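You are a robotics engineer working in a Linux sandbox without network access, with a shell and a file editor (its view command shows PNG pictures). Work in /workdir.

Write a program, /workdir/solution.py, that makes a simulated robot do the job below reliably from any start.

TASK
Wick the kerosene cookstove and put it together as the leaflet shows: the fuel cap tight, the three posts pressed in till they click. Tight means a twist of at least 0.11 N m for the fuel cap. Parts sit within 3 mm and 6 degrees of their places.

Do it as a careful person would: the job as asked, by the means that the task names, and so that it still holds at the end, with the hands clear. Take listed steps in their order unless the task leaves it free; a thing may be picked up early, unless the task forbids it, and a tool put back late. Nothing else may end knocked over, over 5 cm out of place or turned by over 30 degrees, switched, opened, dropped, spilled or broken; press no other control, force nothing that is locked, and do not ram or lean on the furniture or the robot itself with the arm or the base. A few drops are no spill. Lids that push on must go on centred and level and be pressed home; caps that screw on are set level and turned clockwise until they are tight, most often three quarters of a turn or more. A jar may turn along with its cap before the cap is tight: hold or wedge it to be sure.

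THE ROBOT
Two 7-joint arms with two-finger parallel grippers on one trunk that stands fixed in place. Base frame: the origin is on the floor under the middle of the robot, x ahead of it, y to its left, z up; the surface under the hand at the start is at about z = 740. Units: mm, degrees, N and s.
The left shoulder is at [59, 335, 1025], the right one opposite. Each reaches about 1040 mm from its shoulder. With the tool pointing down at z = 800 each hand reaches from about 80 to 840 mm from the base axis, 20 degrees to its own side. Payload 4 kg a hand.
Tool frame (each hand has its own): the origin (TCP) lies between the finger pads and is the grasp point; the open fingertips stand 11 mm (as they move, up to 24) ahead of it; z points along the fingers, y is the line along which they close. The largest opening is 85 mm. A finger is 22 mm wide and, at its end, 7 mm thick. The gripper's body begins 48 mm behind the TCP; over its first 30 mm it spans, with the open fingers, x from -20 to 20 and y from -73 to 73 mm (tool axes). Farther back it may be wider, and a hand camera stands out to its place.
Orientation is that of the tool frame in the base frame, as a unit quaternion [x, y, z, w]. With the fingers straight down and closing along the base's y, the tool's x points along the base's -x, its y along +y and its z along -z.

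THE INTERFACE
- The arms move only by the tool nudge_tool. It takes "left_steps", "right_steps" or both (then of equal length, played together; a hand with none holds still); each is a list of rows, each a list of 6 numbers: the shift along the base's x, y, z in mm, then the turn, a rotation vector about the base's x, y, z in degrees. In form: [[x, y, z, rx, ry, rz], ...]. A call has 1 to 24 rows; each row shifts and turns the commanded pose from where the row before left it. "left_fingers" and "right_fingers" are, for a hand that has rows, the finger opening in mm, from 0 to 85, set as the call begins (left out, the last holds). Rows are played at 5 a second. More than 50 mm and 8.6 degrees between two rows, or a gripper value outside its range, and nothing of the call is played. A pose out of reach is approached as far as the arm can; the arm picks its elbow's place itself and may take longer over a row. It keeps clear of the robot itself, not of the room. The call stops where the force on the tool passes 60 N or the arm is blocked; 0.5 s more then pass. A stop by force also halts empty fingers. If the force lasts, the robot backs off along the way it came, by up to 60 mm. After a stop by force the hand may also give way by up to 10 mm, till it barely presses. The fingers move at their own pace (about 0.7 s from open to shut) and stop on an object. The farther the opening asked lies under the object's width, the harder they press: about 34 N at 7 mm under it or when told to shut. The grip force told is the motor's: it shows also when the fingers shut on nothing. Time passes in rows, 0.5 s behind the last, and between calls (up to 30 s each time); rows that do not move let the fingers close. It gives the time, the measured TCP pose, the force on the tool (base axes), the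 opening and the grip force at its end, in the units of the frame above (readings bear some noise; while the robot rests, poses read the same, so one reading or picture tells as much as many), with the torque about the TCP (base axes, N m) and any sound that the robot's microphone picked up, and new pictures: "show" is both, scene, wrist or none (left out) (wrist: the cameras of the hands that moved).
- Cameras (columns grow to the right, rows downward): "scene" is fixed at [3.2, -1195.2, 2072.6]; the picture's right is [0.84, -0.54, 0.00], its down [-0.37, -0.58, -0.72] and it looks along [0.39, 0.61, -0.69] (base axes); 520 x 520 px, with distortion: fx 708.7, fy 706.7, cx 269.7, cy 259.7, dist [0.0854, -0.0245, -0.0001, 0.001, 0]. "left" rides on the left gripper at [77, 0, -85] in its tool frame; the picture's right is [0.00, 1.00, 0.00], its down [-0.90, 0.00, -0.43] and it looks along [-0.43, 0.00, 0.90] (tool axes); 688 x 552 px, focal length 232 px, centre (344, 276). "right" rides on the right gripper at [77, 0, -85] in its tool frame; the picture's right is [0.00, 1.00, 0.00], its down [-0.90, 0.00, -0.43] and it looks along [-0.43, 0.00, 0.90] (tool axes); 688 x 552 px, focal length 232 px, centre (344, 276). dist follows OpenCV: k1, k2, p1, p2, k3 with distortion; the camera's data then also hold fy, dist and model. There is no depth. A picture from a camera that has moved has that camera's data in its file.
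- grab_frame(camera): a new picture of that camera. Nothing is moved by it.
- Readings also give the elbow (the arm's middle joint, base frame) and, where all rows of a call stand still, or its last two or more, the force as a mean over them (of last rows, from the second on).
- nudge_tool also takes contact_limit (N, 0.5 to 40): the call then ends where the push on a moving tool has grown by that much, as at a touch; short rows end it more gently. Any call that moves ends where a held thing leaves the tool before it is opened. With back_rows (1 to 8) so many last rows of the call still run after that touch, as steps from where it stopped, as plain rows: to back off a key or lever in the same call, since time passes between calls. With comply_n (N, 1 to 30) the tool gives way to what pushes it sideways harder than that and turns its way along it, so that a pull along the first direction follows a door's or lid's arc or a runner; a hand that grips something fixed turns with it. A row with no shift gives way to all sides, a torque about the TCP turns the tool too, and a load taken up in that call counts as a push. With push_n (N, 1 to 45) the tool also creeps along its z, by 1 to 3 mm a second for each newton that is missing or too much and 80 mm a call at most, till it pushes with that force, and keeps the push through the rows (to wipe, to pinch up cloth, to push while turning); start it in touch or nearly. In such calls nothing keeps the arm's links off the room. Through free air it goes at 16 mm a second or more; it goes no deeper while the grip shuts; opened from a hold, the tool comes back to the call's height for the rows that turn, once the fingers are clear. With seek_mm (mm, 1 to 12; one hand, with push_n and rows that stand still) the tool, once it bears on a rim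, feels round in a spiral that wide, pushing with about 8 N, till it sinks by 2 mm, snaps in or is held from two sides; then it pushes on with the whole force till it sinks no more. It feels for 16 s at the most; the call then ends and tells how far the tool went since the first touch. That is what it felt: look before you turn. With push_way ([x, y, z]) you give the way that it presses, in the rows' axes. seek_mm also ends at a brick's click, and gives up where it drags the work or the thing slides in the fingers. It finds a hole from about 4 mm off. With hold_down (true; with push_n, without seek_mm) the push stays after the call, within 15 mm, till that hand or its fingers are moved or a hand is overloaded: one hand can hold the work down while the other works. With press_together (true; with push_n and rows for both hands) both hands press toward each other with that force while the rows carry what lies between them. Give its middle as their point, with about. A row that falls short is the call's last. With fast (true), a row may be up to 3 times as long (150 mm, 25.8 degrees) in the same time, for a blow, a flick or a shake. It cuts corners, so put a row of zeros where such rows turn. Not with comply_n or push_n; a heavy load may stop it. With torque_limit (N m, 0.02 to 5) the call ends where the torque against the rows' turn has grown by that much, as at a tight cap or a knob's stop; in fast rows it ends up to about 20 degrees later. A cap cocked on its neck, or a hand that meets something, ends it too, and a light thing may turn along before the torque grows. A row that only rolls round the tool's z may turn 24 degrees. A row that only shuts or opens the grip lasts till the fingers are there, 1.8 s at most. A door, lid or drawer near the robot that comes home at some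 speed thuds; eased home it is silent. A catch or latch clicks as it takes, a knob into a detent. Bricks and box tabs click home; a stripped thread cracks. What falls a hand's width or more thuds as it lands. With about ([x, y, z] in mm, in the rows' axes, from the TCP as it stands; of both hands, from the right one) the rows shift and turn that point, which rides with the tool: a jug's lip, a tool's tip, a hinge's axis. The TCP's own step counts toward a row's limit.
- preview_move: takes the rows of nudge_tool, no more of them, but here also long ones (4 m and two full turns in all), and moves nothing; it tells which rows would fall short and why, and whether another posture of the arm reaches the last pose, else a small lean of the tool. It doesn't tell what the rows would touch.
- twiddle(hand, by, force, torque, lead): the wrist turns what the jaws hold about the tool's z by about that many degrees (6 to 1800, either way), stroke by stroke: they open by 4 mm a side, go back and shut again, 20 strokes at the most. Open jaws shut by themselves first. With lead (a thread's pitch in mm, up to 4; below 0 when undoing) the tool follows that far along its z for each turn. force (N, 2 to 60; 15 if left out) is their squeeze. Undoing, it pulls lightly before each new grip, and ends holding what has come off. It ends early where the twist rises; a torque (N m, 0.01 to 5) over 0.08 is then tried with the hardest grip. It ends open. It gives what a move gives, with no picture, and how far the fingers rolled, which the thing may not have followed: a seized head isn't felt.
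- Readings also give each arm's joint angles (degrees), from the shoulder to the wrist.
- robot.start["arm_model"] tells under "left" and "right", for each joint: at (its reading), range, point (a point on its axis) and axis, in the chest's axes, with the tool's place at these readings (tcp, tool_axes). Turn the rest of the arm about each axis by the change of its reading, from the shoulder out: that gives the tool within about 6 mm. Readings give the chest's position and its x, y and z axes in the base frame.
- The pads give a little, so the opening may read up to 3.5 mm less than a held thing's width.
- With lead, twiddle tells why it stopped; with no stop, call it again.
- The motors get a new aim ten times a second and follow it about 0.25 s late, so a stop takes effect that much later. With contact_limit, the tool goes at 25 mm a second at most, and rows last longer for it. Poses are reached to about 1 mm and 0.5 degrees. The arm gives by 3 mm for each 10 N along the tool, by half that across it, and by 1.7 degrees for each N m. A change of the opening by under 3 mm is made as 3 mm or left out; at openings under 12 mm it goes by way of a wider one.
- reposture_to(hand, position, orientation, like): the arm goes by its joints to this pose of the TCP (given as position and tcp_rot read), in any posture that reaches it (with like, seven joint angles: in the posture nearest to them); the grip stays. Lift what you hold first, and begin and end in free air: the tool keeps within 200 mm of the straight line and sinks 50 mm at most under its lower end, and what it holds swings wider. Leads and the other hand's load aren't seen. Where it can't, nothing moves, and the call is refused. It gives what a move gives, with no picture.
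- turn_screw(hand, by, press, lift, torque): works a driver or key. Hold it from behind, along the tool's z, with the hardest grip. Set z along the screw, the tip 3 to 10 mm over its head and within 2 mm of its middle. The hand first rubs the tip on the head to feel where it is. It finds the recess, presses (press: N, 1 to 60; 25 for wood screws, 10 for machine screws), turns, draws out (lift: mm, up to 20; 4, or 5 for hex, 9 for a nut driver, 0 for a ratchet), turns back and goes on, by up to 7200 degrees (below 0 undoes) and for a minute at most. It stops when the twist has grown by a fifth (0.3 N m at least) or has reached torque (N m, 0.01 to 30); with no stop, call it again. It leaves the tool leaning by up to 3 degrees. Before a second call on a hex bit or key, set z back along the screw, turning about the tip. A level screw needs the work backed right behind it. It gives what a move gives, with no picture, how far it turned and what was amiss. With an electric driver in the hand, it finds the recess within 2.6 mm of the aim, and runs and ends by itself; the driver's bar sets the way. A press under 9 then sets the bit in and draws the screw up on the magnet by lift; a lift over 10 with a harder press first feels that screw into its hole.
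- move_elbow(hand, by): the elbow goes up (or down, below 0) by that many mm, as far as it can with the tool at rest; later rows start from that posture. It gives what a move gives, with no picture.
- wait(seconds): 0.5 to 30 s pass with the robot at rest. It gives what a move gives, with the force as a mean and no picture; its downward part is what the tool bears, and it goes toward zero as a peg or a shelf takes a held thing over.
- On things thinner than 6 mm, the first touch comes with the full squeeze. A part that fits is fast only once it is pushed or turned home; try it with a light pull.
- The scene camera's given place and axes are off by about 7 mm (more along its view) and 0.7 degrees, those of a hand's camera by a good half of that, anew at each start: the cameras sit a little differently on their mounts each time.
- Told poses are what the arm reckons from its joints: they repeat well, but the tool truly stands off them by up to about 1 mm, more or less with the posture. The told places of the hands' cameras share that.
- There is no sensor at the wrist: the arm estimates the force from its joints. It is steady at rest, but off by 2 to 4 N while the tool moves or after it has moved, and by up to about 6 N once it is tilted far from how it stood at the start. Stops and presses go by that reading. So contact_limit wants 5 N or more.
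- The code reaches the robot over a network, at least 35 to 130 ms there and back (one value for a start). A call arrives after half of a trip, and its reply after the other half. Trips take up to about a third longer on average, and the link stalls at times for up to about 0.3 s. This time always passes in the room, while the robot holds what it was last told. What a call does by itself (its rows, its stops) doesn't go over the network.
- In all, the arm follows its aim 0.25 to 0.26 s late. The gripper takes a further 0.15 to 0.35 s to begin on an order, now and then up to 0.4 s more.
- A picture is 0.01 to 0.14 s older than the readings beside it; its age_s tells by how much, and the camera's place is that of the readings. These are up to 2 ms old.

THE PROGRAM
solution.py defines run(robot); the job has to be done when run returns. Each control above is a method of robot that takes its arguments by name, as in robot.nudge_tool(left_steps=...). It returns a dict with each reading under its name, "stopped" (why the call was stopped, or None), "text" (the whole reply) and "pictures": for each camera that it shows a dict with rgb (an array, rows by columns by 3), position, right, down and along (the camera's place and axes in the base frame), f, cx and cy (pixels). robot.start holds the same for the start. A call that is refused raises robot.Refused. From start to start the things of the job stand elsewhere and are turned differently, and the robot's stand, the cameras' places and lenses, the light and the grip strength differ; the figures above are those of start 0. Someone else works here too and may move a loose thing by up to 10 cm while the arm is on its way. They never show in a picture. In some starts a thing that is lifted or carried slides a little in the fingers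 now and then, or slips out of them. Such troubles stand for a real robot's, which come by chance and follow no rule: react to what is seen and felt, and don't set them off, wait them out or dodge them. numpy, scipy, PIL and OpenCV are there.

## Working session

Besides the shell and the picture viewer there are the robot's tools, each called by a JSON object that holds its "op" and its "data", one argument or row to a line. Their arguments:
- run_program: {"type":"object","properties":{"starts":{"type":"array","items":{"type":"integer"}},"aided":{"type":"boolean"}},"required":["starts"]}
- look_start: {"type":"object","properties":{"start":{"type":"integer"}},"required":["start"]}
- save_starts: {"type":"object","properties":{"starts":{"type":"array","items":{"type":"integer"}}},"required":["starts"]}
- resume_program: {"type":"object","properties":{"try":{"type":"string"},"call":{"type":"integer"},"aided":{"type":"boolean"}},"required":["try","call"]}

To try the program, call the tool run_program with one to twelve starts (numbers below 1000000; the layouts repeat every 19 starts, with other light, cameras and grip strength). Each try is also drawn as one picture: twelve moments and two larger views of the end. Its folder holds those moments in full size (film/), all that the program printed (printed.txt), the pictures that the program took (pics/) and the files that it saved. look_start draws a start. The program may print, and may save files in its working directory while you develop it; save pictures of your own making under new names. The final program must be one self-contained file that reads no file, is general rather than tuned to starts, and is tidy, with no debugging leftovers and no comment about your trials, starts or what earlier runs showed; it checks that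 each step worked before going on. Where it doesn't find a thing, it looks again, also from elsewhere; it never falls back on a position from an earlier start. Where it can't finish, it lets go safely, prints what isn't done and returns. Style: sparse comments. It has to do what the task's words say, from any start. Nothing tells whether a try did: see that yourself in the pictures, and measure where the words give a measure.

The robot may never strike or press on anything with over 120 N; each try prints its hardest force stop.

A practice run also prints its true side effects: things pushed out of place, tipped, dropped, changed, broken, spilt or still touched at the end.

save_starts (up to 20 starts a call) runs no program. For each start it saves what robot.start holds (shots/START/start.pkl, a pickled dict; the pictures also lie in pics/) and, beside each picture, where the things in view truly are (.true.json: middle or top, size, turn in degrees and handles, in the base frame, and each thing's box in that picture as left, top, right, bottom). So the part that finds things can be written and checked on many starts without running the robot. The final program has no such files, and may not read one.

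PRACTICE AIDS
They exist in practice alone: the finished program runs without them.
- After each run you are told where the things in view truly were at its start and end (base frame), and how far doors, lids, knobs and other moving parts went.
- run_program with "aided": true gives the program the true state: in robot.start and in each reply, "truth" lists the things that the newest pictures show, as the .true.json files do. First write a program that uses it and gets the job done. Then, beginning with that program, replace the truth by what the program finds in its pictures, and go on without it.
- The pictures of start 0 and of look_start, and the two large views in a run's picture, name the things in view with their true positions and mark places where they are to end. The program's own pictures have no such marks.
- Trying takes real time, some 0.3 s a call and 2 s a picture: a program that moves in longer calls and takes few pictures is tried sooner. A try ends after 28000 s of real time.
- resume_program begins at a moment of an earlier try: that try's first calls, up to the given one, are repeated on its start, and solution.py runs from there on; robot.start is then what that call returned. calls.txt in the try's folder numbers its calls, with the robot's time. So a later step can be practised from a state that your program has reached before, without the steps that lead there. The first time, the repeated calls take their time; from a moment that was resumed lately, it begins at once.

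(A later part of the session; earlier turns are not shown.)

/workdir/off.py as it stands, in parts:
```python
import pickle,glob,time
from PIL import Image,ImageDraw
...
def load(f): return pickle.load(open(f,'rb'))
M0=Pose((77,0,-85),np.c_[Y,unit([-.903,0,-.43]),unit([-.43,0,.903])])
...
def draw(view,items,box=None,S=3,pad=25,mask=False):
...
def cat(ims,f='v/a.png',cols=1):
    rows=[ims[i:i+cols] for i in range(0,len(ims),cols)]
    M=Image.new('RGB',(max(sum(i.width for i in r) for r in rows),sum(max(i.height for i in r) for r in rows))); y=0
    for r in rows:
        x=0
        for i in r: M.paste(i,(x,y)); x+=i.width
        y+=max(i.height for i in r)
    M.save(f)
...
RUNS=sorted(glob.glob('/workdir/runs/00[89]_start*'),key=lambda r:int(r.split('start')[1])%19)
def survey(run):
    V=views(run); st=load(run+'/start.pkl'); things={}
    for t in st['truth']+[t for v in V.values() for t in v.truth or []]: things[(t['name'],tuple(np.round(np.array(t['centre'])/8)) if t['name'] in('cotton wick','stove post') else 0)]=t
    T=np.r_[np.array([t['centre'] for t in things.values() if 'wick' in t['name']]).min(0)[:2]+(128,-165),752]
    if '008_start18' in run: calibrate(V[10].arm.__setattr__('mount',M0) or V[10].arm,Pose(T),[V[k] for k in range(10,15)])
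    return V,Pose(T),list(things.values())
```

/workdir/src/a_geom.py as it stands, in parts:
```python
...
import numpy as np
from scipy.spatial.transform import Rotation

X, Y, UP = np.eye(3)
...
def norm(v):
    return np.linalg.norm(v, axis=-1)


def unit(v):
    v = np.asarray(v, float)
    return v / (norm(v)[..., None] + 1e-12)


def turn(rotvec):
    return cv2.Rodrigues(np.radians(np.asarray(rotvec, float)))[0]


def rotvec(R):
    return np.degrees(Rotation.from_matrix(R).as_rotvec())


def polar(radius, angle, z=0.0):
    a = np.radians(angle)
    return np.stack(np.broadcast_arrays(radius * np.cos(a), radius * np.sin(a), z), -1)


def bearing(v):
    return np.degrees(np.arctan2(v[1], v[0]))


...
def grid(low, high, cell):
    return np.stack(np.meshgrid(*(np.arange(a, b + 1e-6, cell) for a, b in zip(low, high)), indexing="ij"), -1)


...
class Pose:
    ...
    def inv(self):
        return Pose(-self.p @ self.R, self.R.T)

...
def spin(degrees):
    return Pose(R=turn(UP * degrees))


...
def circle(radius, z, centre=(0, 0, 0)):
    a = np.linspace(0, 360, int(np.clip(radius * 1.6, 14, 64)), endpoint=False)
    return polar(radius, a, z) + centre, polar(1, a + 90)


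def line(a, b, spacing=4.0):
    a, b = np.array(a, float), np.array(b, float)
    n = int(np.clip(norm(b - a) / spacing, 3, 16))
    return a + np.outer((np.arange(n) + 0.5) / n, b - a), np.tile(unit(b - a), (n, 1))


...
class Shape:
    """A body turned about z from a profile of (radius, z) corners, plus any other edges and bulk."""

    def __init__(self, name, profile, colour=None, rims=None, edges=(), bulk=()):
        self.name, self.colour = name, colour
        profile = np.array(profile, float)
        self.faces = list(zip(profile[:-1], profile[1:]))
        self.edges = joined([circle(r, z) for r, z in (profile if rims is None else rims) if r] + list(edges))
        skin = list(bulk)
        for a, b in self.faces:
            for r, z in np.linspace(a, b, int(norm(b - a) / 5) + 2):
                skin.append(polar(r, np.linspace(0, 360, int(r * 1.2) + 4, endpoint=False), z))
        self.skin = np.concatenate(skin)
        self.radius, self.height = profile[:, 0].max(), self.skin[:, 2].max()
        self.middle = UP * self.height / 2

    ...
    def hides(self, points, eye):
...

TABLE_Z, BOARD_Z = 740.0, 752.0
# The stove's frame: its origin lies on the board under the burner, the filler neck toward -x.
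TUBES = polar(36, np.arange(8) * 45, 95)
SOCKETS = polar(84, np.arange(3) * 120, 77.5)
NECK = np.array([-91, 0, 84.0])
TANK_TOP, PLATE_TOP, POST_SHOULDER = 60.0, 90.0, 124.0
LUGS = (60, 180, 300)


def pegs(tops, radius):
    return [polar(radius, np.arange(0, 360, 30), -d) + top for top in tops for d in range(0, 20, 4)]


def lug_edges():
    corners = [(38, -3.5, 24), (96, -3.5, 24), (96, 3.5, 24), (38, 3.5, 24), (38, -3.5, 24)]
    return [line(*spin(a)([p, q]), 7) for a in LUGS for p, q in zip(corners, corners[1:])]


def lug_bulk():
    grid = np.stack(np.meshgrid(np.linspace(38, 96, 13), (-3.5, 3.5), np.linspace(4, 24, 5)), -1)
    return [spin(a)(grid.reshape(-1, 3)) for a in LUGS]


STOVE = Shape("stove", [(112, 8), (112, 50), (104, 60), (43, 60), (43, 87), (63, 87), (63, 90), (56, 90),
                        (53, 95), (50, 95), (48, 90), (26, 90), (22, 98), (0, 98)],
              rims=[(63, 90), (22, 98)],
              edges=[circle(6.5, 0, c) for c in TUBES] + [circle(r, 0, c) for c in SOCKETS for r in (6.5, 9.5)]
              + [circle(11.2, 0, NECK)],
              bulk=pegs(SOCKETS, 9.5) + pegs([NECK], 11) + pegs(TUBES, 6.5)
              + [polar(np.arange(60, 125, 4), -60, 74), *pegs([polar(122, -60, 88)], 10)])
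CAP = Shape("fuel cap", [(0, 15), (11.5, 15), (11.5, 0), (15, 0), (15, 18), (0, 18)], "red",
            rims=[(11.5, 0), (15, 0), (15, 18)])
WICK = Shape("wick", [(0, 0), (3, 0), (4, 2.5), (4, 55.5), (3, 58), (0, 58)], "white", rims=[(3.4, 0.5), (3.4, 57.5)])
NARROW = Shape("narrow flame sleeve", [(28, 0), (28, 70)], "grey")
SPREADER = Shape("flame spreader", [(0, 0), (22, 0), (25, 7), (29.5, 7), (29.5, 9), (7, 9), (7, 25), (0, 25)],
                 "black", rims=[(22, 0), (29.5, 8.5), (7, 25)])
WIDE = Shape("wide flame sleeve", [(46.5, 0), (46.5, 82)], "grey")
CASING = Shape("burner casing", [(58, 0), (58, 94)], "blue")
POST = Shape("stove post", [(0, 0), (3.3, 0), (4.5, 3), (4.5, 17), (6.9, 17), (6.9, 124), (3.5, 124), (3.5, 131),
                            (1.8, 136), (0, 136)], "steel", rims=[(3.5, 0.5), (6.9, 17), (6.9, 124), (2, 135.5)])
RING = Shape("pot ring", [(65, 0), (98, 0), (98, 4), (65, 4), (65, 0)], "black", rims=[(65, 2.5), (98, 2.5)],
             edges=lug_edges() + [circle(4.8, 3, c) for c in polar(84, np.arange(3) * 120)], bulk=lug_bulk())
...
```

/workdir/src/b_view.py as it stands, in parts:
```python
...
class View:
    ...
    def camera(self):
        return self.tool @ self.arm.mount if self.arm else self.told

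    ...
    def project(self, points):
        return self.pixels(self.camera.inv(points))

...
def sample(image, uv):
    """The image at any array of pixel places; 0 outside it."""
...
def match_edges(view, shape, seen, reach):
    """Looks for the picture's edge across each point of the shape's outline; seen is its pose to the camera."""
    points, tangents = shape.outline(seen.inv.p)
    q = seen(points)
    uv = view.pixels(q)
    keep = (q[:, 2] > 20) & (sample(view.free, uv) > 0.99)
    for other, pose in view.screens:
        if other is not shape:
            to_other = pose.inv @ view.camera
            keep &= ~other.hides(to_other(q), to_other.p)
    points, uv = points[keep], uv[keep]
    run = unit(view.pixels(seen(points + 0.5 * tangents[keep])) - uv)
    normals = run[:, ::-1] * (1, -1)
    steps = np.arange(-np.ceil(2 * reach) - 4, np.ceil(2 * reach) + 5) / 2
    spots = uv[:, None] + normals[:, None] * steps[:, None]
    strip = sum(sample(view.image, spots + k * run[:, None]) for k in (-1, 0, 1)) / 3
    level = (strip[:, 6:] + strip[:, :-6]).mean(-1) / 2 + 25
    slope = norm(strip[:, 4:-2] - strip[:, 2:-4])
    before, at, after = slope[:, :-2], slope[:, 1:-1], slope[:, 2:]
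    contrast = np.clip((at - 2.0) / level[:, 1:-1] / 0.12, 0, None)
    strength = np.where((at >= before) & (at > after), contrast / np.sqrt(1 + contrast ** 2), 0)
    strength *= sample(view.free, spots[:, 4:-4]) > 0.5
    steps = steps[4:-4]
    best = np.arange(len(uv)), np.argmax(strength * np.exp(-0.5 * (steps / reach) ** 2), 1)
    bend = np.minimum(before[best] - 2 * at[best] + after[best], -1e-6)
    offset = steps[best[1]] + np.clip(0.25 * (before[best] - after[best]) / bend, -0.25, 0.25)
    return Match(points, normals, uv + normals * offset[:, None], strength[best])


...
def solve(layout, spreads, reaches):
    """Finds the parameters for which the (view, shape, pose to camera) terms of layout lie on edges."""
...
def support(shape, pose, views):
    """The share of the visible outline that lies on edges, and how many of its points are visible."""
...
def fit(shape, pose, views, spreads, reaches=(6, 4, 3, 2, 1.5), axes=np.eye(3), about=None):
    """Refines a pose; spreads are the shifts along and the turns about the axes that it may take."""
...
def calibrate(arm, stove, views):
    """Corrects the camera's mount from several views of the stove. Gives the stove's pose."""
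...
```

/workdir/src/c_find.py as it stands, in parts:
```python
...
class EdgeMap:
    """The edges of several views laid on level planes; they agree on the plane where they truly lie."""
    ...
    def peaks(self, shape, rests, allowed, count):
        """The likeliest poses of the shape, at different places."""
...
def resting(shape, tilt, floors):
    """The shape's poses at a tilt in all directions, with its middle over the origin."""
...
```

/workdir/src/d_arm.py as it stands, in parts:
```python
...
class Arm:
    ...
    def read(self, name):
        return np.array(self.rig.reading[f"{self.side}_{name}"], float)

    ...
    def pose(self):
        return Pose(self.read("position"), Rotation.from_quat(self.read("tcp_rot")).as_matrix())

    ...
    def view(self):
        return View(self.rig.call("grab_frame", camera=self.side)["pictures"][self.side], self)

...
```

```bash
cd /workdir; cat > t4.py <<'E'
from off import *
import sys
NAMES={'fuel cap':CAP,'narrow flame sleeve':NARROW,'wide flame sleeve':WIDE,'burner casing':CASING,'flame spreader':SPREADER,'pot ring':RING}
WS=Shape('ws',[(14,0),(14,23),(4,23),(4,56),(0,58)],rims=[(14,23),(14,0),(3.6,57.5)])
PS=Shape('ps',[(14,0),(14,16),(6.9,16),(6.9,124),(3.5,124),(3.5,133),(0,136)],rims=[(14,16),(14,0),(6.9,124),(3,134)])
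def near(W,p,n=4): return sorted(W,key=lambda v:norm(v.camera.p-p)/max(sample(v.free,v.project(p[None]))[0],.01))[:n]
for run in RUNS:
    V,S,th=survey(run); W=[V[k] for k in (1,6,7,8,9,10,15,16,17,18)]; t=time.time()
    E=EdgeMap(W,S.p[:2]+(-330,-600),S.p[:2]+(300,560)); rel=E.places-S.p
    ok=(norm(rel[...,:2])>118)&~((rel[...,0]>180)&(abs(rel[...,1])<215))
    out=[]
    for x in th:
        sh=NAMES.get(x['name'])
        if not sh: continue
        rests=resting(sh,0,(740,752))
        if sh in (CAP,SPREADER): rests+=resting(sh,28,(740,))
        if sh in (NARROW,WIDE): rests+=resting(sh,15,(740,))
        if sh is CAP: rests+=resting(sh,180,(740,752))
        if sh is NARROW: rests+=resting(sh,90,(740,))[:12]
        F=[fit(sh,p,near(W,p.p),(5,5,3,10,10,10),(4,3,2,1.5,1.5),axes=np.eye(3)) for p,_ in E.peaks(sh,rests,ok,3)]
        f=F[0]; d=f.pose(sh.middle)-x['centre']
        out.append(f"{sh.name[:3]} {x['tilt']}/{f.pose.tilt:.0f} d{norm(d[:2]):.1f},{d[2]:.1f} {f.support:.2f}/{max(g.support for g in F[1:]):.2f}")
    for sh,n,true in ((WS,8,[S((-128+48*i,165+48*k,0)) for i in (0,1) for k in range(4)]),(PS,3,[S((-110,-160-60*k,0)) for k in range(3)])):
        P=list(E.peaks(sh,resting(sh,0,(752,)),ok,n+8)); F=[fit(sh,p,near(W,p.p),(4,4,0,0,0,0),(3,2,1.5)) for p,_ in P]
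        d=np.array([norm(np.array(true)-f.pose.p).min() for f in F]); s=np.array([f.support for f in F]); g=d<4; ps=np.array([q for _,q in P])
        out.append(f"{sh.name} {g.sum()} d{d[g].max():.1f} pk{ps[g].min():.2f}/{ps[~g].max():.2f} s{s[g].min():.2f}/{s[~g].max():.2f}")
    print(run[-2:],round(time.time()-t,1),'|'.join(out))
E
python t4.py
```

```text
19 1.9 nar 18/20 d1.6,-0.2 0.47/0.33|fla 0/1 d0.4,4.9 0.65/0.22|wid 0/2 d1.8,0.5 0.50/0.23|bur 0/1 d1.3,2.2 0.47/0.14|pot 0/1 d1.0,2.3 0.61/0.20|fue 0/4 d0.6,2.8 0.66/0.26|ws 8 d1.7 pk0.11/0.38 s0.47/0.45|ps 3 d0.5 pk0.12/0.29 s0.49/0.27
20 1.9 nar 0/2 d0.8,2.1 0.51/0.34|fla 0/1 d1.4,3.6 0.76/0.31|wid 0/2 d2.1,-0.5 0.42/0.21|bur 0/1 d0.9,2.9 0.46/0.16|pot 0/0 d0.2,1.1 0.54/0.20|fue 32/7 d1.6,3.8 0.50/0.47|ws 7 d2.8 pk0.12/0.24 s0.50/0.42|ps 3 d1.3 pk0.11/0.23 s0.40/0.30
21 1.8 nar 0/1 d1.4,-1.6 0.46/0.30|fla 0/1 d1.4,2.2 0.70/0.32|wid 0/2 d2.5,-0.8 0.50/0.26|bur 0/1 d0.9,1.4 0.51/0.16|pot 0/0 d0.2,3.0 0.65/0.16|fue 180/174 d1.9,3.2 0.74/0.47|ws 8 d0.9 pk0.13/0.31 s0.49/0.37|ps 3 d1.5 pk0.11/0.27 s0.44/0.33
22 1.7 nar 0/1 d0.8,-1.4 0.46/0.33|fla 0/1 d0.1,2.4 0.70/0.31|wid 0/1 d3.4,-1.8 0.50/0.26|bur 0/1 d1.9,1.0 0.54/0.18|pot 0/1 d1.1,2.6 0.68/0.17|fue 180/173 d1.8,3.0 0.69/0.42|ws 8 d1.3 pk0.11/0.37 s0.50/0.38|ps 3 d0.5 pk0.13/0.32 s0.45/0.26
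23 1.8 nar 0/1 d1.8,-2.7 0.43/0.32|fla 24/8 d1.2,-6.4 0.46/0.25|wid 9/11 d1.0,2.4 0.36/0.22|bur 0/1 d1.0,1.0 0.51/0.14|pot 0/1 d1.1,0.3 0.56/0.13|fue 0/176 d0.7,0.9 0.50/0.48|ws 8 d1.7 pk0.11/0.41 s0.45/0.40|ps 3 d1.5 pk0.12/0.27 s0.40/0.28
t5 1.8 nar 90/92 d0.3,1.7 0.65/0.36|fla 27/8 d1.5,-7.9 0.49/0.20|wid 0/1 d3.1,-0.8 0.52/0.27|bur 0/1 d1.7,0.8 0.60/0.19|pot 0/0 d2.1,1.6 0.72/0.18|fue 0/3 d1.1,2.5 0.69/0.54|ws 8 d1.7 pk0.14/0.38 s0.58/0.44|ps 3 d0.9 pk0.14/0.27 s0.51/0.29
26 1.8 nar 0/0 d1.5,-2.4 0.50/0.30|fla 0/2 d0.8,3.4 0.69/0.37|wid 0/2 d2.0,0.8 0.52/0.26|bur 0/1 d1.7,0.2 0.58/0.16|pot 0/0 d0.6,0.5 0.70/0.19|fue 31/34 d0.4,1.6 0.79/0.50|ws 8 d1.2 pk0.13/0.25 s0.55/0.41|ps 3 d0.6 pk0.15/0.24 s0.45/0.25
27 1.8 nar 19/18 d1.6,-0.2 0.56/0.30|fla 0/1 d0.6,4.0 0.66/0.19|wid 0/1 d1.9,-0.5 0.51/0.26|bur 0/1 d1.7,0.9 0.58/0.18|pot 0/1 d0.6,1.5 0.72/0.20|fue 0/4 d1.1,2.5 0.73/0.54|ws 8 d1.4 pk0.13/0.39 s0.57/0.47|ps 3 d1.5 pk0.11/0.31 s0.47/0.31
31 1.7 nar 0/1 d1.8,0.5 0.46/0.33|fla 0/0 d1.2,3.2 0.65/0.32|wid 0/2 d3.1,0.4 0.46/0.23|bur 0/1 d1.6,3.0 0.47/0.27|pot 0/1 d0.8,1.0 0.67/0.20|fue 31/28 d1.2,1.5 0.55/0.44|ws 8 d1.7 pk0.15/0.24 s0.55/0.30|ps 3 d0.3 pk0.13/0.19 s0.42/0.26
32 1.7 nar 90/96 d2.3,-2.0 0.41/0.36|fla 0/1 d0.2,3.6 0.69/0.18|wid 0/1 d1.2,0.0 0.53/0.24|bur 0/1 d0.7,1.1 0.55/0.18|pot 0/1 d0.8,1.4 0.62/0.18|fue 0/5 d0.7,1.5 0.69/0.52|ws 8 d0.8 pk0.13/0.39 s0.56/0.44|ps 3 d0.9 pk0.14/0.33 s0.45/0.26
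33 1.7 nar 0/2 d4.1,-1.3 0.45/0.30|fla 0/2 d2.7,1.5 0.62/0.38|wid 12/13 d5.1,-0.3 0.48/0.25|bur 0/1 d3.5,0.1 0.52/0.18|pot 0/0 d0.6,3.0 0.56/0.19|fue 0/2 d2.7,0.6 0.62/0.39|ws 7 d1.1 pk0.14/0.36 s0.45/0.39|ps 3 d2.4 pk0.11/0.29 s0.43/0.30
34 1.7 nar 0/0 d0.3,-2.4 0.45/0.34|fla 28/28 d0.3,2.4 0.58/0.24|wid 12/14 d0.5,-0.3 0.48/0.25|bur 0/1 d1.6,-0.1 0.52/0.17|pot 0/0 d0.8,2.4 0.70/0.22|fue 0/2 d0.5,2.6 0.67/0.32|ws 8 d1.5 pk0.15/0.37 s0.58/0.40|ps 3 d1.2 pk0.13/0.31 s0.44/0.29
36 1.8 nar 0/0 d0.5,-1.0 0.45/0.31|fla 21/21 d0.3,3.9 0.69/0.33|wid 14/15 d1.7,-1.0 0.52/0.24|bur 0/1 d1.2,1.9 0.52/0.17|pot 0/0 d2.2,1.8 0.69/0.19|fue 0/175 d0.7,2.1 0.53/0.48|ws 8 d1.2 pk0.11/0.36 s0.51/0.43|ps 3 d0.9 pk0.14/0.30 s0.51/0.29
18 1.8 nar 0/3 d0.4,2.4 0.40/0.32|fla 0/1 d0.6,3.6 0.71/0.27|wid 9/11 d1.2,2.4 0.50/0.23|bur 0/1 d0.7,1.8 0.51/0.15|pot 0/0 d0.8,1.4 0.45/0.16|fue 0/4 d1.3,3.5 0.41/0.41|ws 7 d2.2 pk0.12/0.25 s0.35/0.37|ps 3 d1.4 pk0.12/0.18 s0.44/0.23
```

```bash
cd /workdir; cat > t5.py <<'E'
from off import *
from scipy.optimize import least_squares
from scipy.sparse import lil_matrix
NAMES={'fuel cap':CAP,'narrow flame sleeve':NARROW,'wide flame sleeve':WIDE,'burner casing':CASING,'flame spreader':SPREADER,'pot ring':RING}
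# name, shape, angles, rho, r, z
G=[('plate',STOVE,[0],0,63,90),('boss',STOVE,[0],0,22,98),('tube',STOVE,np.arange(8)*45,36,6.5,95),('sockin',STOVE,[0,120,240],84,6.5,77.5),('sockout',STOVE,[0,120,240],84,9.5,77.5),('neck',STOVE,[180],91,11.2,84),
('cap',CAP,[0],0,15,18),('nar',NARROW,[0],0,28,70),('wide',WIDE,[0],0,46.5,82),('cas',CASING,[0],0,58,94),('spr',SPREADER,[0],0,29.5,8.5),('ringo',RING,[0],0,98,2.5),('ringi',RING,[0],0,65,2.5)]
P=np.array([g[3:] for g in G],float)
data=[]; arms=[]
for run in RUNS:
    V,S,th=survey(run); items=[(STOVE,S)]+[(NAMES[x['name']],Pose((*x['centre'][:2],752))) for x in th if x['name'] in NAMES and x['tilt']==0]
    for v in V.values():
        if v.arm not in arms: arms.append(v.arm)
        data.append((v,items))
class One:
    def __init__(s,sh,e): s.sh,s.e=sh,e
    def outline(s,eye):
        p,t=s.e; k=~s.sh.hides(p+unit(eye-p)*1.5,eye); return p[k],t[k]
off=np.zeros((len(arms),3))
for it in range(4):
    rows=[]
    for v,items in data:
        ai=arms.index(v.arm); cam=v.camera+off[ai]
        for sh,pose in items:
            for gi,g in enumerate(G):
                if g[1] is not sh: continue
                if norm(cam.p-pose.p)>520: continue
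                for a in g[2]:
                    c=polar(P[gi,0],a); m=match_edges(v,One(sh,circle(P[gi,1],P[gi,2],c)),cam.inv@pose,2 if it<2 else 1.5)
                    k=m.weights>.3
                    if k.sum()<4: continue
                    rad=unit((m.points[k]-c)*(1,1,0)); n=k.sum()
                    rows.append((np.full(n,ai),np.full(n,gi),np.tile(polar(1,a),(n,1)),rad,np.tile(pose.p-v.tool.p,(n,1)),np.tile(v.tool.R,(n,1,1)),m.normals[k],m.found[k],m.weights[k]))
    ai,gi,dirs,rad,org,TR,N,F,Wt=(np.concatenate(c) for c in zip(*rows))
    Mp=np.array([a.mount.p for a in arms]); MR=np.array([a.mount.R for a in arms])
    def res(dP,dA):
        Q=P+dP; w=org+dirs*Q[gi,:1]+rad*Q[gi,1:2]+UP*Q[gi,2:]-(off+dA[:,6:])[ai]
        R=MR@Rotation.from_rotvec(np.radians(dA[:,3:6])).as_matrix()
        q=np.einsum('nj,njk->nk',np.einsum('nj,njk->nk',w,TR)-(Mp+dA[:,:3])[ai],R[ai])
        return ((q[:,:2]/q[:,2:]*232.3+(344,276)-F)*N).sum(1)
    z1,z2=np.zeros_like(P),np.zeros((len(arms),9)); r=res(z1,z2); J=np.zeros((len(r),P.size+z2.size),np.float32); ar=np.arange(len(r))
    for k in range(3): J[ar,gi*3+k]=(res(z1+.01*np.eye(3)[k],z2)-r)/.01
    for k in range(9): J[ar,P.size+ai*9+k]=(res(z1,z2+.01*np.eye(9)[k])-r)/.01
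    w=Wt/(1+(r/.7)**2)**2*.2
    sig=np.r_[np.array([[3 if g[3] else 1e-3,3,3] for g in G]).ravel(),np.tile([4,4,4,.4,.4,.4,.4,.4,.3],len(arms))]
    x0=np.r_[np.zeros(P.size),np.array([np.r_[a.mount.p-M0.p,rotvec(M0.R.T@a.mount.R),o] for a,o in zip(arms,off)]).ravel()]
    x=-np.linalg.solve((J.T@(J*w[:,None].astype(np.float32))).astype(float)+np.diag(sig**-2),J.T@(w*r)+x0/sig**2)
    P+=x[:P.size].reshape(-1,3); dA=x[P.size:].reshape(-1,9); off+=dA[:,6:]
    for a,d in zip(arms,dA): a.mount=Pose(a.mount.p+d[:3],a.mount.R@turn(d[3:6]))
    print(it,len(r),np.median(abs(r)).round(3))
for g,p in zip(G,P): print(g[0],g[3:],p.round(2), np.median(abs(r[gi==G.index(g) if 0 else gi==[h[0] for h in G].index(g[0])])).round(2))
A=np.array([np.r_[(M0.inv@a.mount).p,rotvec(M0.R.T@a.mount.R),o] for a,o in zip(arms,off)]); print(A.mean(0).round(2),A.std(0).round(2))
pickle.dump([(a.mount.p,a.mount.R) for a in arms],open('mounts.pkl','wb'))
print(M0.R.round(4)); d=load(RUNS[0]+'/v001.pkl'); print(Pose(*d['mount']).R.round(4),d['mount'][0])
E
python t5.py
```

```text
0 89948 0.608
1 92382 0.535
2 90717 0.449
3 92123 0.418
plate (0, 63, 90) [ 0.   62.44 90.29] 0.24
boss (0, 22, 98) [ 0.   21.17 99.36] 0.25
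tube (36, 6.5, 95) [35.95  6.23 94.67] 0.66
sockin (84, 6.5, 77.5) [83.55  6.03 78.32] 0.34
sockout (84, 9.5, 77.5) [83.4   9.51 78.12] 0.28
neck (91, 11.2, 84) [90.49 11.17 84.97] 0.3
cap (0, 15, 18) [-0.   14.52 18.44] 0.46
nar (0, 28, 70) [ 0.   27.14 69.68] 0.6
wide (0, 46.5, 82) [ 0.   45.49 81.6 ] 0.6
cas (0, 58, 94) [ 0.   57.   94.58] 0.58
spr (0, 29.5, 8.5) [ 0.   29.66  8.89] 0.41
ringo (0, 98, 2.5) [ 0.   98.43  3.06] 0.41
ringi (0, 65, 2.5) [-0.   65.07  2.81] 0.39
[ 0.08 -0.06 -0.16 -0.15  0.01  0.05 -0.07 -0.02  0.  ] [2.07 2.42 4.68 0.32 0.26 0.15 0.24 0.32 0.09]
[[ 0.     -0.9029 -0.4299]
 [ 1.      0.      0.    ]
 [ 0.     -0.4299  0.9029]]
[[ 2.600e-03 -9.026e-01 -4.304e-01]
 [ 1.000e+00  2.100e-03  1.700e-03]
 [-7.000e-04 -4.304e-01  9.026e-01]] [ 76.66924683   0.         -84.54683075]
```

```bash
cd /workdir; cp src/b_view.py /tmp/b_old.py; python - <<'E'
s=open('src/b_view.py').read()
a=s.index('    steps = np.arange(-np.ceil(2 * reach) - 4'); b=s.index('    bend = ')
s=s[:a]+'''    steps = np.arange(-np.ceil(2 * reach) - 6, np.ceil(2 * reach) + 7) / 2
    spots = uv[:, None] + normals[:, None] * steps[:, None]
    strip = sum(sample(view.image, spots + k * run[:, None]) for k in (-1, 0, 1)) / 3
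    # Smoothing merges the two sides of a thin rim into one edge.
    slope = gaussian_filter1d(norm(strip[:, 2:] - strip[:, :-2]), SM, axis=1, mode="nearest")[:, 4:-4]
    level = gaussian_filter1d(strip.mean(-1), 2, axis=1)[:, 6:-6] + 25
    before, at, after = slope[:, :-2], slope[:, 1:-1], slope[:, 2:]
    contrast = np.clip((at - 1.8) / level / 0.085, 0, None)
    strength = np.where((at >= before) & (at > after), contrast / np.sqrt(1 + contrast ** 2), 0)
    strength *= sample(view.free, spots[:, 6:-6]) > 0.5
    steps = steps[6:-6]
    best = np.arange(len(uv)), np.argmax(strength * np.exp(-0.5 * (steps / reach) ** 2), 1)
'''+s[b:]
open('src/b_view.py','w').write(s)
s=open('src/a_geom.py').read()
s=s.replace('from scipy.spatial','from scipy.ndimage import gaussian_filter1d\nfrom scipy.spatial')
open('src/a_geom.py','w').write(s)
s=open('t5.py').read()
s=s.replace('from off import *','from off import *\nimport off,sys; off.SM=float(sys.argv[1])').replace("off=np.zeros","OFF=np.zeros").replace('+off[ai]','+OFF[ai]').replace('(off+dA','(OFF+dA').replace('zip(arms,off)','zip(arms,OFF)').replace('; off+=','; OFF+=').replace('range(4):','range(6):').replace('print(M0.R.round(4));','#')
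open('t5.py','w').write(s)
E
python t5.py 1.5 | tail -15 > /tmp/a & python t5.py 2.2 | tail -15 > /tmp/b; wait; paste /tmp/a /tmp/b
```

```text
5 90169 0.323	
plate (0, 63, 90) [-0.   62.25 90.33] 0.18	
boss (0, 22, 98) [-0.   21.08 99.47] 0.19	
tube (36, 6.5, 95) [36.01  4.75 95.41] 0.55	
sockin (84, 6.5, 77.5) [83.21  5.91 78.59] 0.27	
sockout (84, 9.5, 77.5) [83.07  9.47 78.27] 0.23	
neck (91, 11.2, 84) [90.13 11.12 85.14] 0.24	
cap (0, 15, 18) [-0.   14.34 18.26] 0.34	
nar (0, 28, 70) [ 0.   25.96 70.62] 0.46	
wide (0, 46.5, 82) [ 0.   44.44 82.53] 0.39	
cas (0, 58, 94) [ 0.   56.4  94.84] 0.35	
spr (0, 29.5, 8.5) [ 0.   29.65  8.75] 0.33	
ringo (0, 98, 2.5) [ 0.   98.55  2.79] 0.37	
ringi (0, 65, 2.5) [ 0.   65.04  2.42] 0.35	
[ 0.13  0.08  0.58 -0.12 -0.    0.06 -0.05 -0.02 -0.  ] [2.01 2.38 4.61 0.32 0.26 0.16 0.35 0.4  0.11]	
```

```bash
cd /workdir; cat /tmp/b; python - <<'E'
from off import *
ims=[]
for r in (RUNS[0],RUNS[6],RUNS[13]):
    V,S,th=survey(r)
    for k,p,h in ((14,S(UP*95),45),(12,[t for t in th if 'narrow' in t['name']][0]['centre']+UP*20,45),(16,[t for t in th if 'wide' in t['name']][0]['centre']+UP*30,45),(16,[t for t in th if 'spread' in t['name']][0]['centre'],28)):
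        if k==12: k=15
        u=V[k].project(np.array([p]))[0].astype(int); ims.append(draw(V[k],[],(u[0]-h,u[1]-h,u[0]+h,u[1]+h),-380))
cat(ims,cols=4)
E
```

```text
Traceback (most recent call last):
  File "<stdin>", line 4, in <module>
  File "/workdir/off.py", line 51, in survey
    if '008_start18' in run: calibrate(V[10].arm.__setattr__('mount',M0) or V[10].arm,Pose(T),[V[k] for k in range(10,15)])
                             ~~~~~~~~~^^^^^^^^^^^^^^^^^^^^^^^^^^^^^^^^^^^^^^^^^^^^^^^^^^^^^^^^^^^^^^^^^^^^^^^^^^^^^^^^^^^^^
  File "/workdir/src/b_view.py", line 162, in calibrate
    seems = [best_fit(STOVE, [stove + s for s in shifts], [view], (6, 6, 6, 0, 0, 0), (4, 3, 2, 1.5)).pose.p - stove.p
             ~~~~~~~~^^^^^^^^^^^^^^^^^^^^^^^^^^^^^^^^^^^^^^^^^^^^^^^^^^^^^^^^^^^^^^^^^^^^^^^^^^^^^^^^
  File "/workdir/src/b_view.py", line 156, in best_fit
    return max((fit(shape, pose, views, *arguments, **options) for pose in poses), key=lambda found: found.support)
  File "/workdir/src/b_view.py", line 156, in <genexpr>
    return max((fit(shape, pose, views, *arguments, **options) for pose in poses), key=lambda found: found.support)
                ~~~^^^^^^^^^^^^^^^^^^^^^^^^^^^^^^^^^^^^^^^^^^^
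  File "/workdir/src/b_view.py", line 151, in fit
    best = posed(solve(layout, spreads[loose], reaches))
                 ~~~~~^^^^^^^^^^^^^^^^^^^^^^^^^^^^^^^^^
  File "/workdir/src/b_view.py", line 108, in solve
    matches = [match_edges(*term, reach) for term in layout(x)]
               ~~~~~~~~~~~^^^^^^^^^^^^^^
  File "/workdir/src/b_view.py", line 86, in match_edges
    slope = gaussian_filter1d(norm(strip[:, 2:] - strip[:, :-2]), SM, axis=1, mode="nearest")[:, 4:-4]
                                                                  ^^
NameError: name 'SM' is not defined
```

View /workdir/v/a.png

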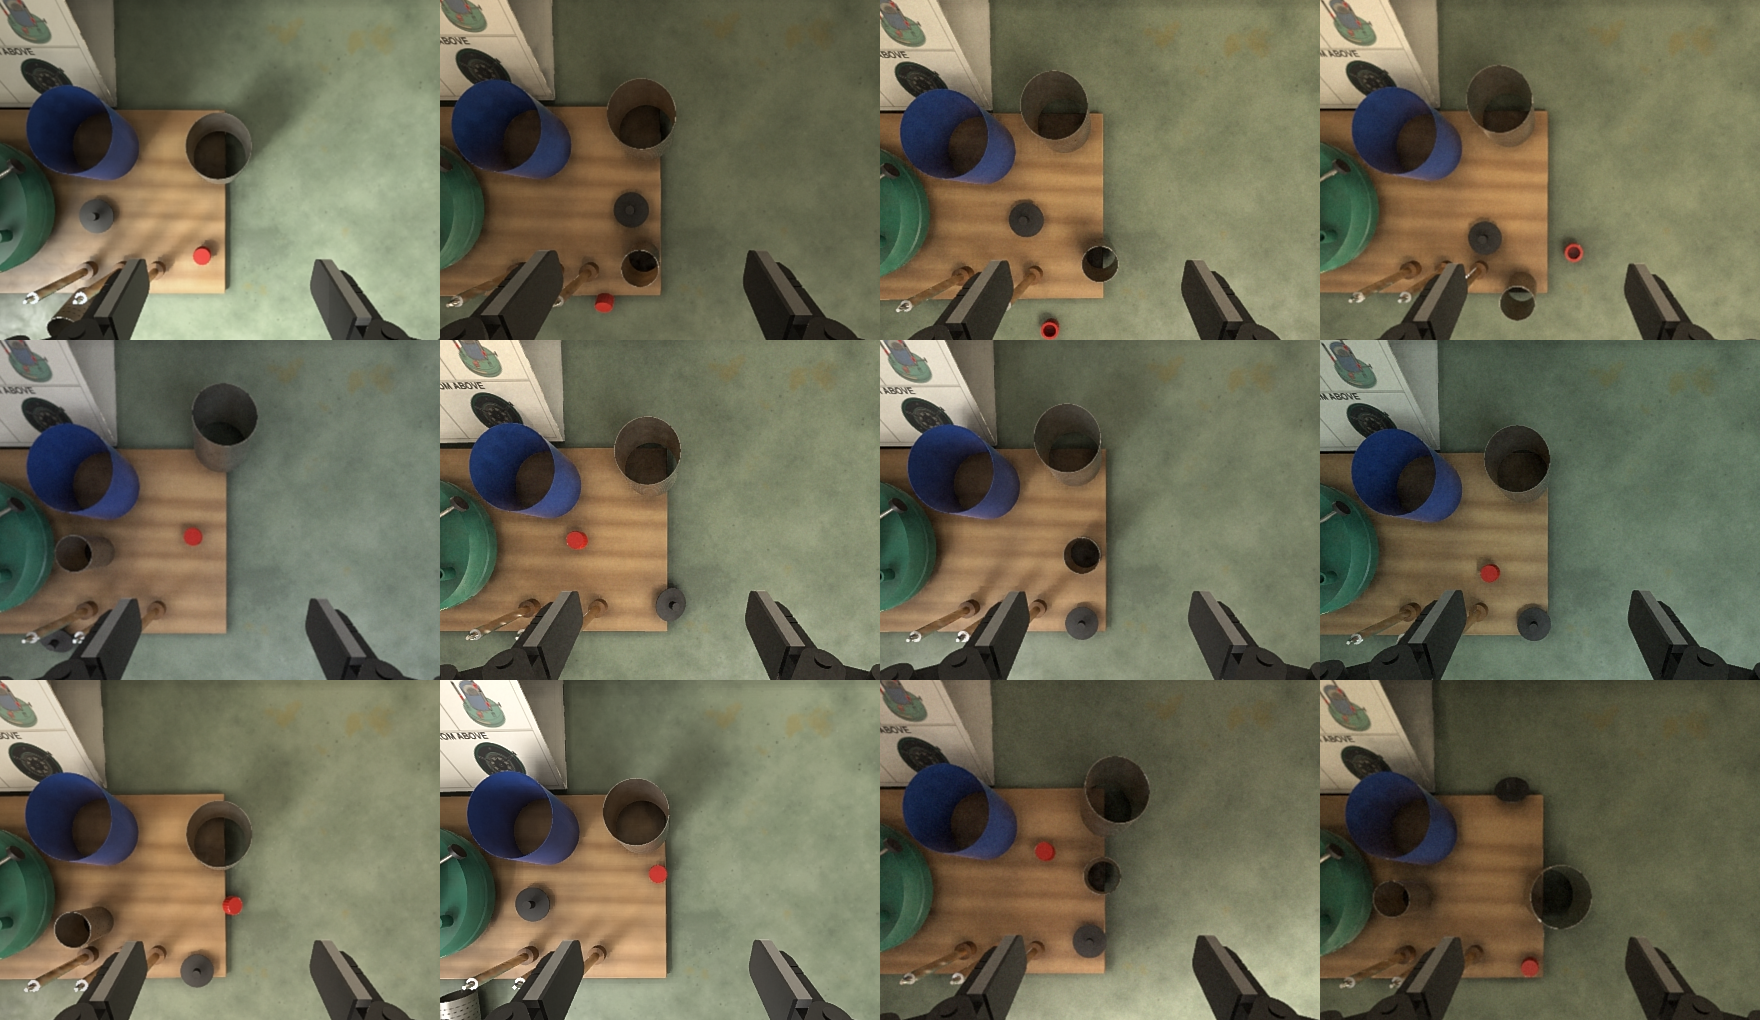

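```bash
cd /workdir; sed -i 's/, SM, axis=1/, 1.5, axis=1/' src/b_view.py; rm v/a.png; python - <<'E'
from off import *
ims=[]
for r in (RUNS[0],RUNS[6]):
    V,S,th=survey(r)
    for k,p,h in ((14,S(UP*95),45),(17,[t for t in th if 'narrow' in t['name']][0]['centre']+UP*20,40),(16,[t for t in th if 'wide' in t['name']][0]['centre']+UP*30,45),(14,S(SOCKETS[0]),20)):
        u=V[k].project(np.array([p]))[0].astype(int); ims.append(draw(V[k],[],(u[0]-h,u[1]-h,u[0]+h,u[1]+h),-340))
cat(ims,cols=4)
E
```

```text
(no output)
```

View /workdir/v/a.png

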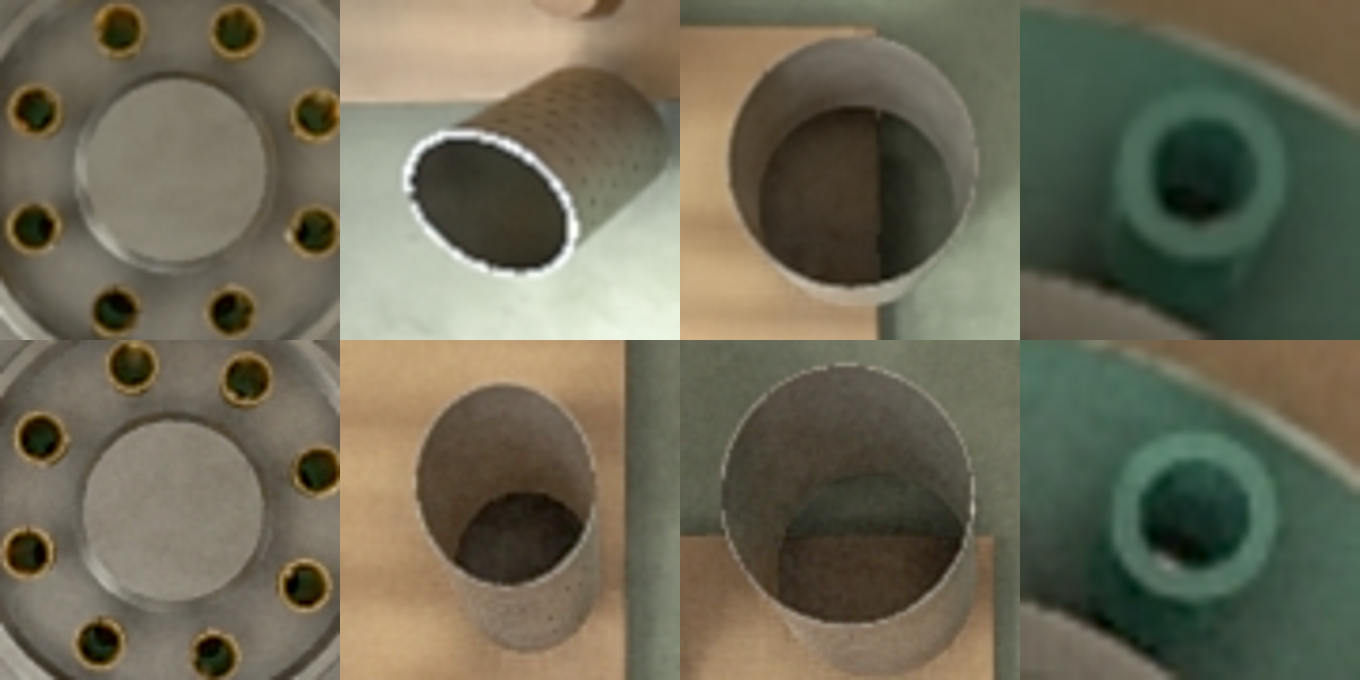

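```bash
cd /workdir; sed -i "s/('tube',STOVE,np.arange(8)\*45,36,6.5,95),//; s/^import off,sys.*//" t5.py; python t5.py | tail -14
```

```text
5 68486 0.267
plate (0, 63, 90) [-0.   62.22 90.22] 0.17
boss (0, 22, 98) [-0.   21.07 99.37] 0.19
sockin (84, 6.5, 77.5) [83.17  5.91 78.49] 0.27
sockout (84, 9.5, 77.5) [83.03  9.47 78.17] 0.22
neck (91, 11.2, 84) [90.07 11.11 85.06] 0.23
cap (0, 15, 18) [-0.   14.33 18.09] 0.33
nar (0, 28, 70) [ 0.   25.94 70.46] 0.44
wide (0, 46.5, 82) [ 0.   44.43 82.37] 0.39
cas (0, 58, 94) [ 0.   56.4  94.67] 0.34
spr (0, 29.5, 8.5) [ 0.   29.65  8.57] 0.33
ringo (0, 98, 2.5) [ 0.   98.55  2.5 ] 0.36
ringi (0, 65, 2.5) [ 0.   65.05  2.17] 0.34
[ 0.13  0.06  0.79 -0.12  0.    0.06 -0.08 -0.02 -0.  ] [2.01 2.38 4.61 0.32 0.26 0.17 0.35 0.39 0.11]
```

```bash
cd /workdir; python - <<'E'
s=open('src/a_geom.py').read()
s=s[:s.index('TABLE_Z, BOARD_Z')]+'''TABLE_Z, BOARD_Z = 740.0, 752.0
# The stove's frame: its origin lies on the board under the burner, the filler neck toward -x.
TUBES = polar(36, np.arange(8) * 45, 95)
SOCKETS = polar(83, np.arange(3) * 120, 78.3)
NECK = np.array([-90, 0, 85.0])
TANK_TOP, PLATE_TOP, POST_SHOULDER = 60.0, 90.0, 124.0
LUGS = (60, 180, 300)


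def pegs(tops, radius):
    return [polar(radius, np.arange(0, 360, 30), -d) + top for top in tops for d in range(0, 20, 4)]


def lug_edges():
    corners = [(38, -3.5, 24), (96, -3.5, 24), (96, 3.5, 24), (38, 3.5, 24), (38, -3.5, 24)]
    return [line(*spin(a)([p, q]), 7) for a in LUGS for p, q in zip(corners, corners[1:])]


def lug_bulk():
    return [spin(a)(grid((38, -3.5, 3), (96, 3.5, 24), 3.5).reshape(-1, 3)) for a in LUGS]


STOVE = Shape("stove", [(112, 8), (112, 50), (104, 60), (43, 60), (43, 87), (62.2, 87), (62.2, 90.2), (56, 90.2),
                        (53, 95), (50, 95), (48, 90), (26, 90), (21.1, 99.4), (0, 99.4)],
              rims=[(62.2, 90.2), (21.1, 99.4)],
              edges=[circle(r, 0, c) for c in SOCKETS for r in (5.9, 9.5)] + [circle(11.1, 0, NECK)],
              bulk=pegs(SOCKETS, 9.5) + pegs([NECK], 11) + pegs(TUBES, 6.5)
              + [polar(np.arange(60, 125, 4), -60, 74), *pegs([polar(122, -60, 88)], 10)])
CAP = Shape("fuel cap", [(0, 15), (11.5, 15), (11.5, 0), (14.4, 0), (14.4, 18), (0, 18)],
            rims=[(11.5, 0), (14.4, 0), (14.4, 18)])
WICK = Shape("wick", [(0, 0), (3, 0), (4, 2.5), (4, 55.5), (3, 58), (0, 58)], rims=[(3.4, 0.5), (3.4, 57.5)])
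NARROW = Shape("narrow flame sleeve", [(26, 0), (26, 70)])
SPREADER = Shape("flame spreader", [(0, 0), (22, 0), (25, 7), (29.6, 7), (29.6, 9), (7, 9), (7, 25), (0, 25)],
                 rims=[(22, 0), (29.6, 8.6), (7, 25)])
WIDE = Shape("wide flame sleeve", [(44.5, 0), (44.5, 82)])
CASING = Shape("burner casing", [(56.4, 0), (56.4, 94.3)])
POST = Shape("stove post", [(0, 0), (3.3, 0), (4.5, 3), (4.5, 17), (6.5, 17), (6.5, 124), (3.5, 124), (3.5, 131),
                            (1.8, 136), (0, 136)], rims=[(3.5, 0.5), (6.5, 17), (6.5, 124), (2, 135.5)])
RING = Shape("pot ring", [(65, 0), (98.5, 0), (98.5, 4), (65, 4), (65, 0)], rims=[(65, 2.3), (98.5, 2.5)],
             edges=lug_edges() + [circle(4.8, 3, c) for c in SOCKETS * (1, 1, 0)], bulk=lug_bulk())
HOLDERS = {WICK: Shape("wick holder", [(14, 0), (14, 23), (5.5, 23)]),
           POST: Shape("post holder", [(14, 0), (14, 16), (6, 16)])}
'''
s=s.replace('''name, profile, colour=None, rims=None, edges=(), bulk=()):
        self.name, self.colour = name, colour''','''name, profile, rims=None, edges=(), bulk=()):
        self.name = name''')
open('src/a_geom.py','w').write(s)
s=open('off.py').read()
s=s.replace("    if '008_start18' in run: calibrate(V[10].arm.__setattr__('mount',M0) or V[10].arm,Pose(T),[V[k] for k in range(10,15)])\n","""    if not os.path.exists(run+'/cal.pkl'):
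        for r in (range(1,6),range(10,15)):
            a=V[r[0]].arm; a.mount=M0; s=calibrate(a,Pose(T)+(2,-2,0),[V[k] for k in r]); print(run[-2:],(s.p-T).round(1)[:2],round(bearing(s.R[:,0]),2),(M0.inv@a.mount).p.round(1),rotvec(M0.R.T@a.mount.R).round(2),np.round([support(STOVE,s,[V[k]])[0] for k in r],2))
        pickle.dump([(V[k].arm.mount.p,V[k].arm.mount.R) for k in (1,10)],open(run+'/cal.pkl','wb'))
    for k,m in zip((1,10),load(run+'/cal.pkl')): V[k].arm.mount=Pose(*m)
""").replace('import pickle,','import os,pickle,')
open('off.py','w').write(s)
E
python - <<'E'
from off import *
ims=[]
for r in RUNS: V,S,th=survey(r)
for r in (RUNS[0],RUNS[6]):
    V,S,th=survey(r)
    for k,p,h,sh in ((5,S((-80,165,0)),45,WICK),(9,S((-128,213,0)),35,WICK),(14,S((-110,-160,0)),70,POST),(18,S((-110,-220,0)),45,POST)):
        u=V[k].project(np.array([p+sh.middle]))[0].astype(int); V[k].screens=[(HOLDERS[sh],Pose(p)),(sh,Pose(p))]; ims.append(draw(V[k],[(sh,Pose(p)),(HOLDERS[sh],Pose(p))],(u[0]-h,u[1]-h,u[0]+h,u[1]+h),-380))
cat(ims,cols=4)
E
```

```text
19 [-0.8  0.5] -0.24 [-1.1 -3.7 -1.1] [-0.66  0.02  0.05] [0.71 0.7  0.75 0.75 0.79]
19 [ 0.1 -0.3] 0.08 [-2.3 -0.9 -0.5] [-0.4  -0.11 -0.12] [0.66 0.59 0.56 0.71 0.73]
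20 [-0.3 -0.2] 0.06 [-1.1  2.3  1.2] [-0.16  0.11 -0.03] [0.71 0.72 0.81 0.81 0.83]
20 [ 0.2 -0.7] 0.32 [ 6.3  5.1 12. ] [-0.3  -0.15 -0.39] [0.74 0.71 0.74 0.79 0.83]
21 [0.3 0.1] -0.14 [ 0.5  1.7 14.4] [0.25 0.89 0.32] [0.74 0.73 0.77 0.77 0.83]
21 [-0.1 -0.2] 0.11 [ 3.2 -0.3  3.9] [-0.03  0.38 -0.03] [0.74 0.74 0.77 0.81 0.82]
22 [-0.2  1.1] 0.13 [-0.7 -4.6  5.3] [ 0.2   0.33 -0.11] [0.73 0.75 0.77 0.8  0.83]
22 [ 0.1 -0.2] -0.03 [-0.8 -4.9 -3.9] [-0.37  0.03  0.07] [0.71 0.71 0.78 0.8  0.82]
23 [ 0.1 -0.5] -0.19 [ 0.5 -3.5 -1.4] [0.33 0.06 0.17] [0.75 0.74 0.77 0.8  0.82]
23 [-0.2 -0.3] -0.02 [ 0.1 -0.3  0.7] [-0.05  0.16  0.09] [0.73 0.67 0.73 0.77 0.81]
t5 [ 0.7 -1. ] -0.11 [ 1.  -0.7 -6. ] [ 0.26  0.22 -0.01] [0.72 0.75 0.8  0.8  0.82]
t5 [ 0.2 -0.2] 0.02 [0.5 3.  0.3] [-0.19 -0.09  0.1 ] [0.71 0.72 0.75 0.81 0.81]
26 [ 0.2 -0. ] 0.16 [ 1.   1.  -0.8] [-0.16  0.35  0.15] [0.71 0.76 0.78 0.78 0.82]
26 [0.2 0.5] 0.07 [-2.9  0.9 -2.3] [-0.79  0.16  0.12] [0.72 0.73 0.76 0.81 0.82]
27 [0.  0.2] -0.11 [-0.1 -0.5 -4.6] [-0.36  0.19  0.28] [0.74 0.75 0.8  0.81 0.83]
27 [ 0.1 -0.4] 0.22 [-0.1  4.2 -1. ] [ 0.23 -0.5  -0.25] [0.74 0.72 0.74 0.8  0.82]
31 [0.2 0.4] -0.15 [ 2.6  2.  -1. ] [-0.59 -0.15  0.09] [0.73 0.75 0.76 0.81 0.81]
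31 [-0.  -0.1] 0.28 [-1.1 -1.7  0.4] [-0.27 -0.12 -0.02] [0.65 0.71 0.75 0.81 0.82]
32 [ 0.8 -0.2] 0.14 [-0.9 -0.6  4.1] [0.18 0.09 0.18] [0.74 0.76 0.8  0.75 0.81]
32 [-0.4  0.1] 0.25 [-0.7 -0.1  1.6] [ 0.32 -0.12 -0.01] [0.72 0.7  0.75 0.82 0.81]
33 [0.1 0.1] 0.22 [-1.9  0.3 -6.1] [-0.26  0.05 -0.36] [0.72 0.73 0.74 0.77 0.71]
33 [1.6 0.3] -0.07 [-3.   1.2  3.5] [-0.22  0.11  0.03] [0.71 0.69 0.75 0.8  0.81]
34 [-0.6  0.6] -0.03 [-3.3 -0.4 -1.9] [-0.56  0.03  0.14] [0.78 0.76 0.81 0.8  0.85]
34 [0.  0.2] 0.06 [-0.5  1.  -1.7] [0.49 0.06 0.02] [0.75 0.75 0.75 0.81 0.86]
36 [0.6 1. ] 0.14 [ 0.8 -1.   5.2] [0.21 0.28 0.09] [0.75 0.75 0.81 0.76 0.76]
36 [0.  0.1] 0.04 [-1.6 -3.6 -2.4] [-0.53  0.05 -0.11] [0.75 0.73 0.76 0.79 0.8 ]
18 [-0.4 -0.5] 0.34 [-3.2  1.7  4.2] [-0.13  0.07 -0.03] [0.75 0.71 0.77 0.73 0.75]
18 [-0.1 -0.1] -0.07 [ 4.3 -0.7  4.4] [-0.55 -0.23 -0.4 ] [0.77 0.75 0.71 0.83 0.85]
```

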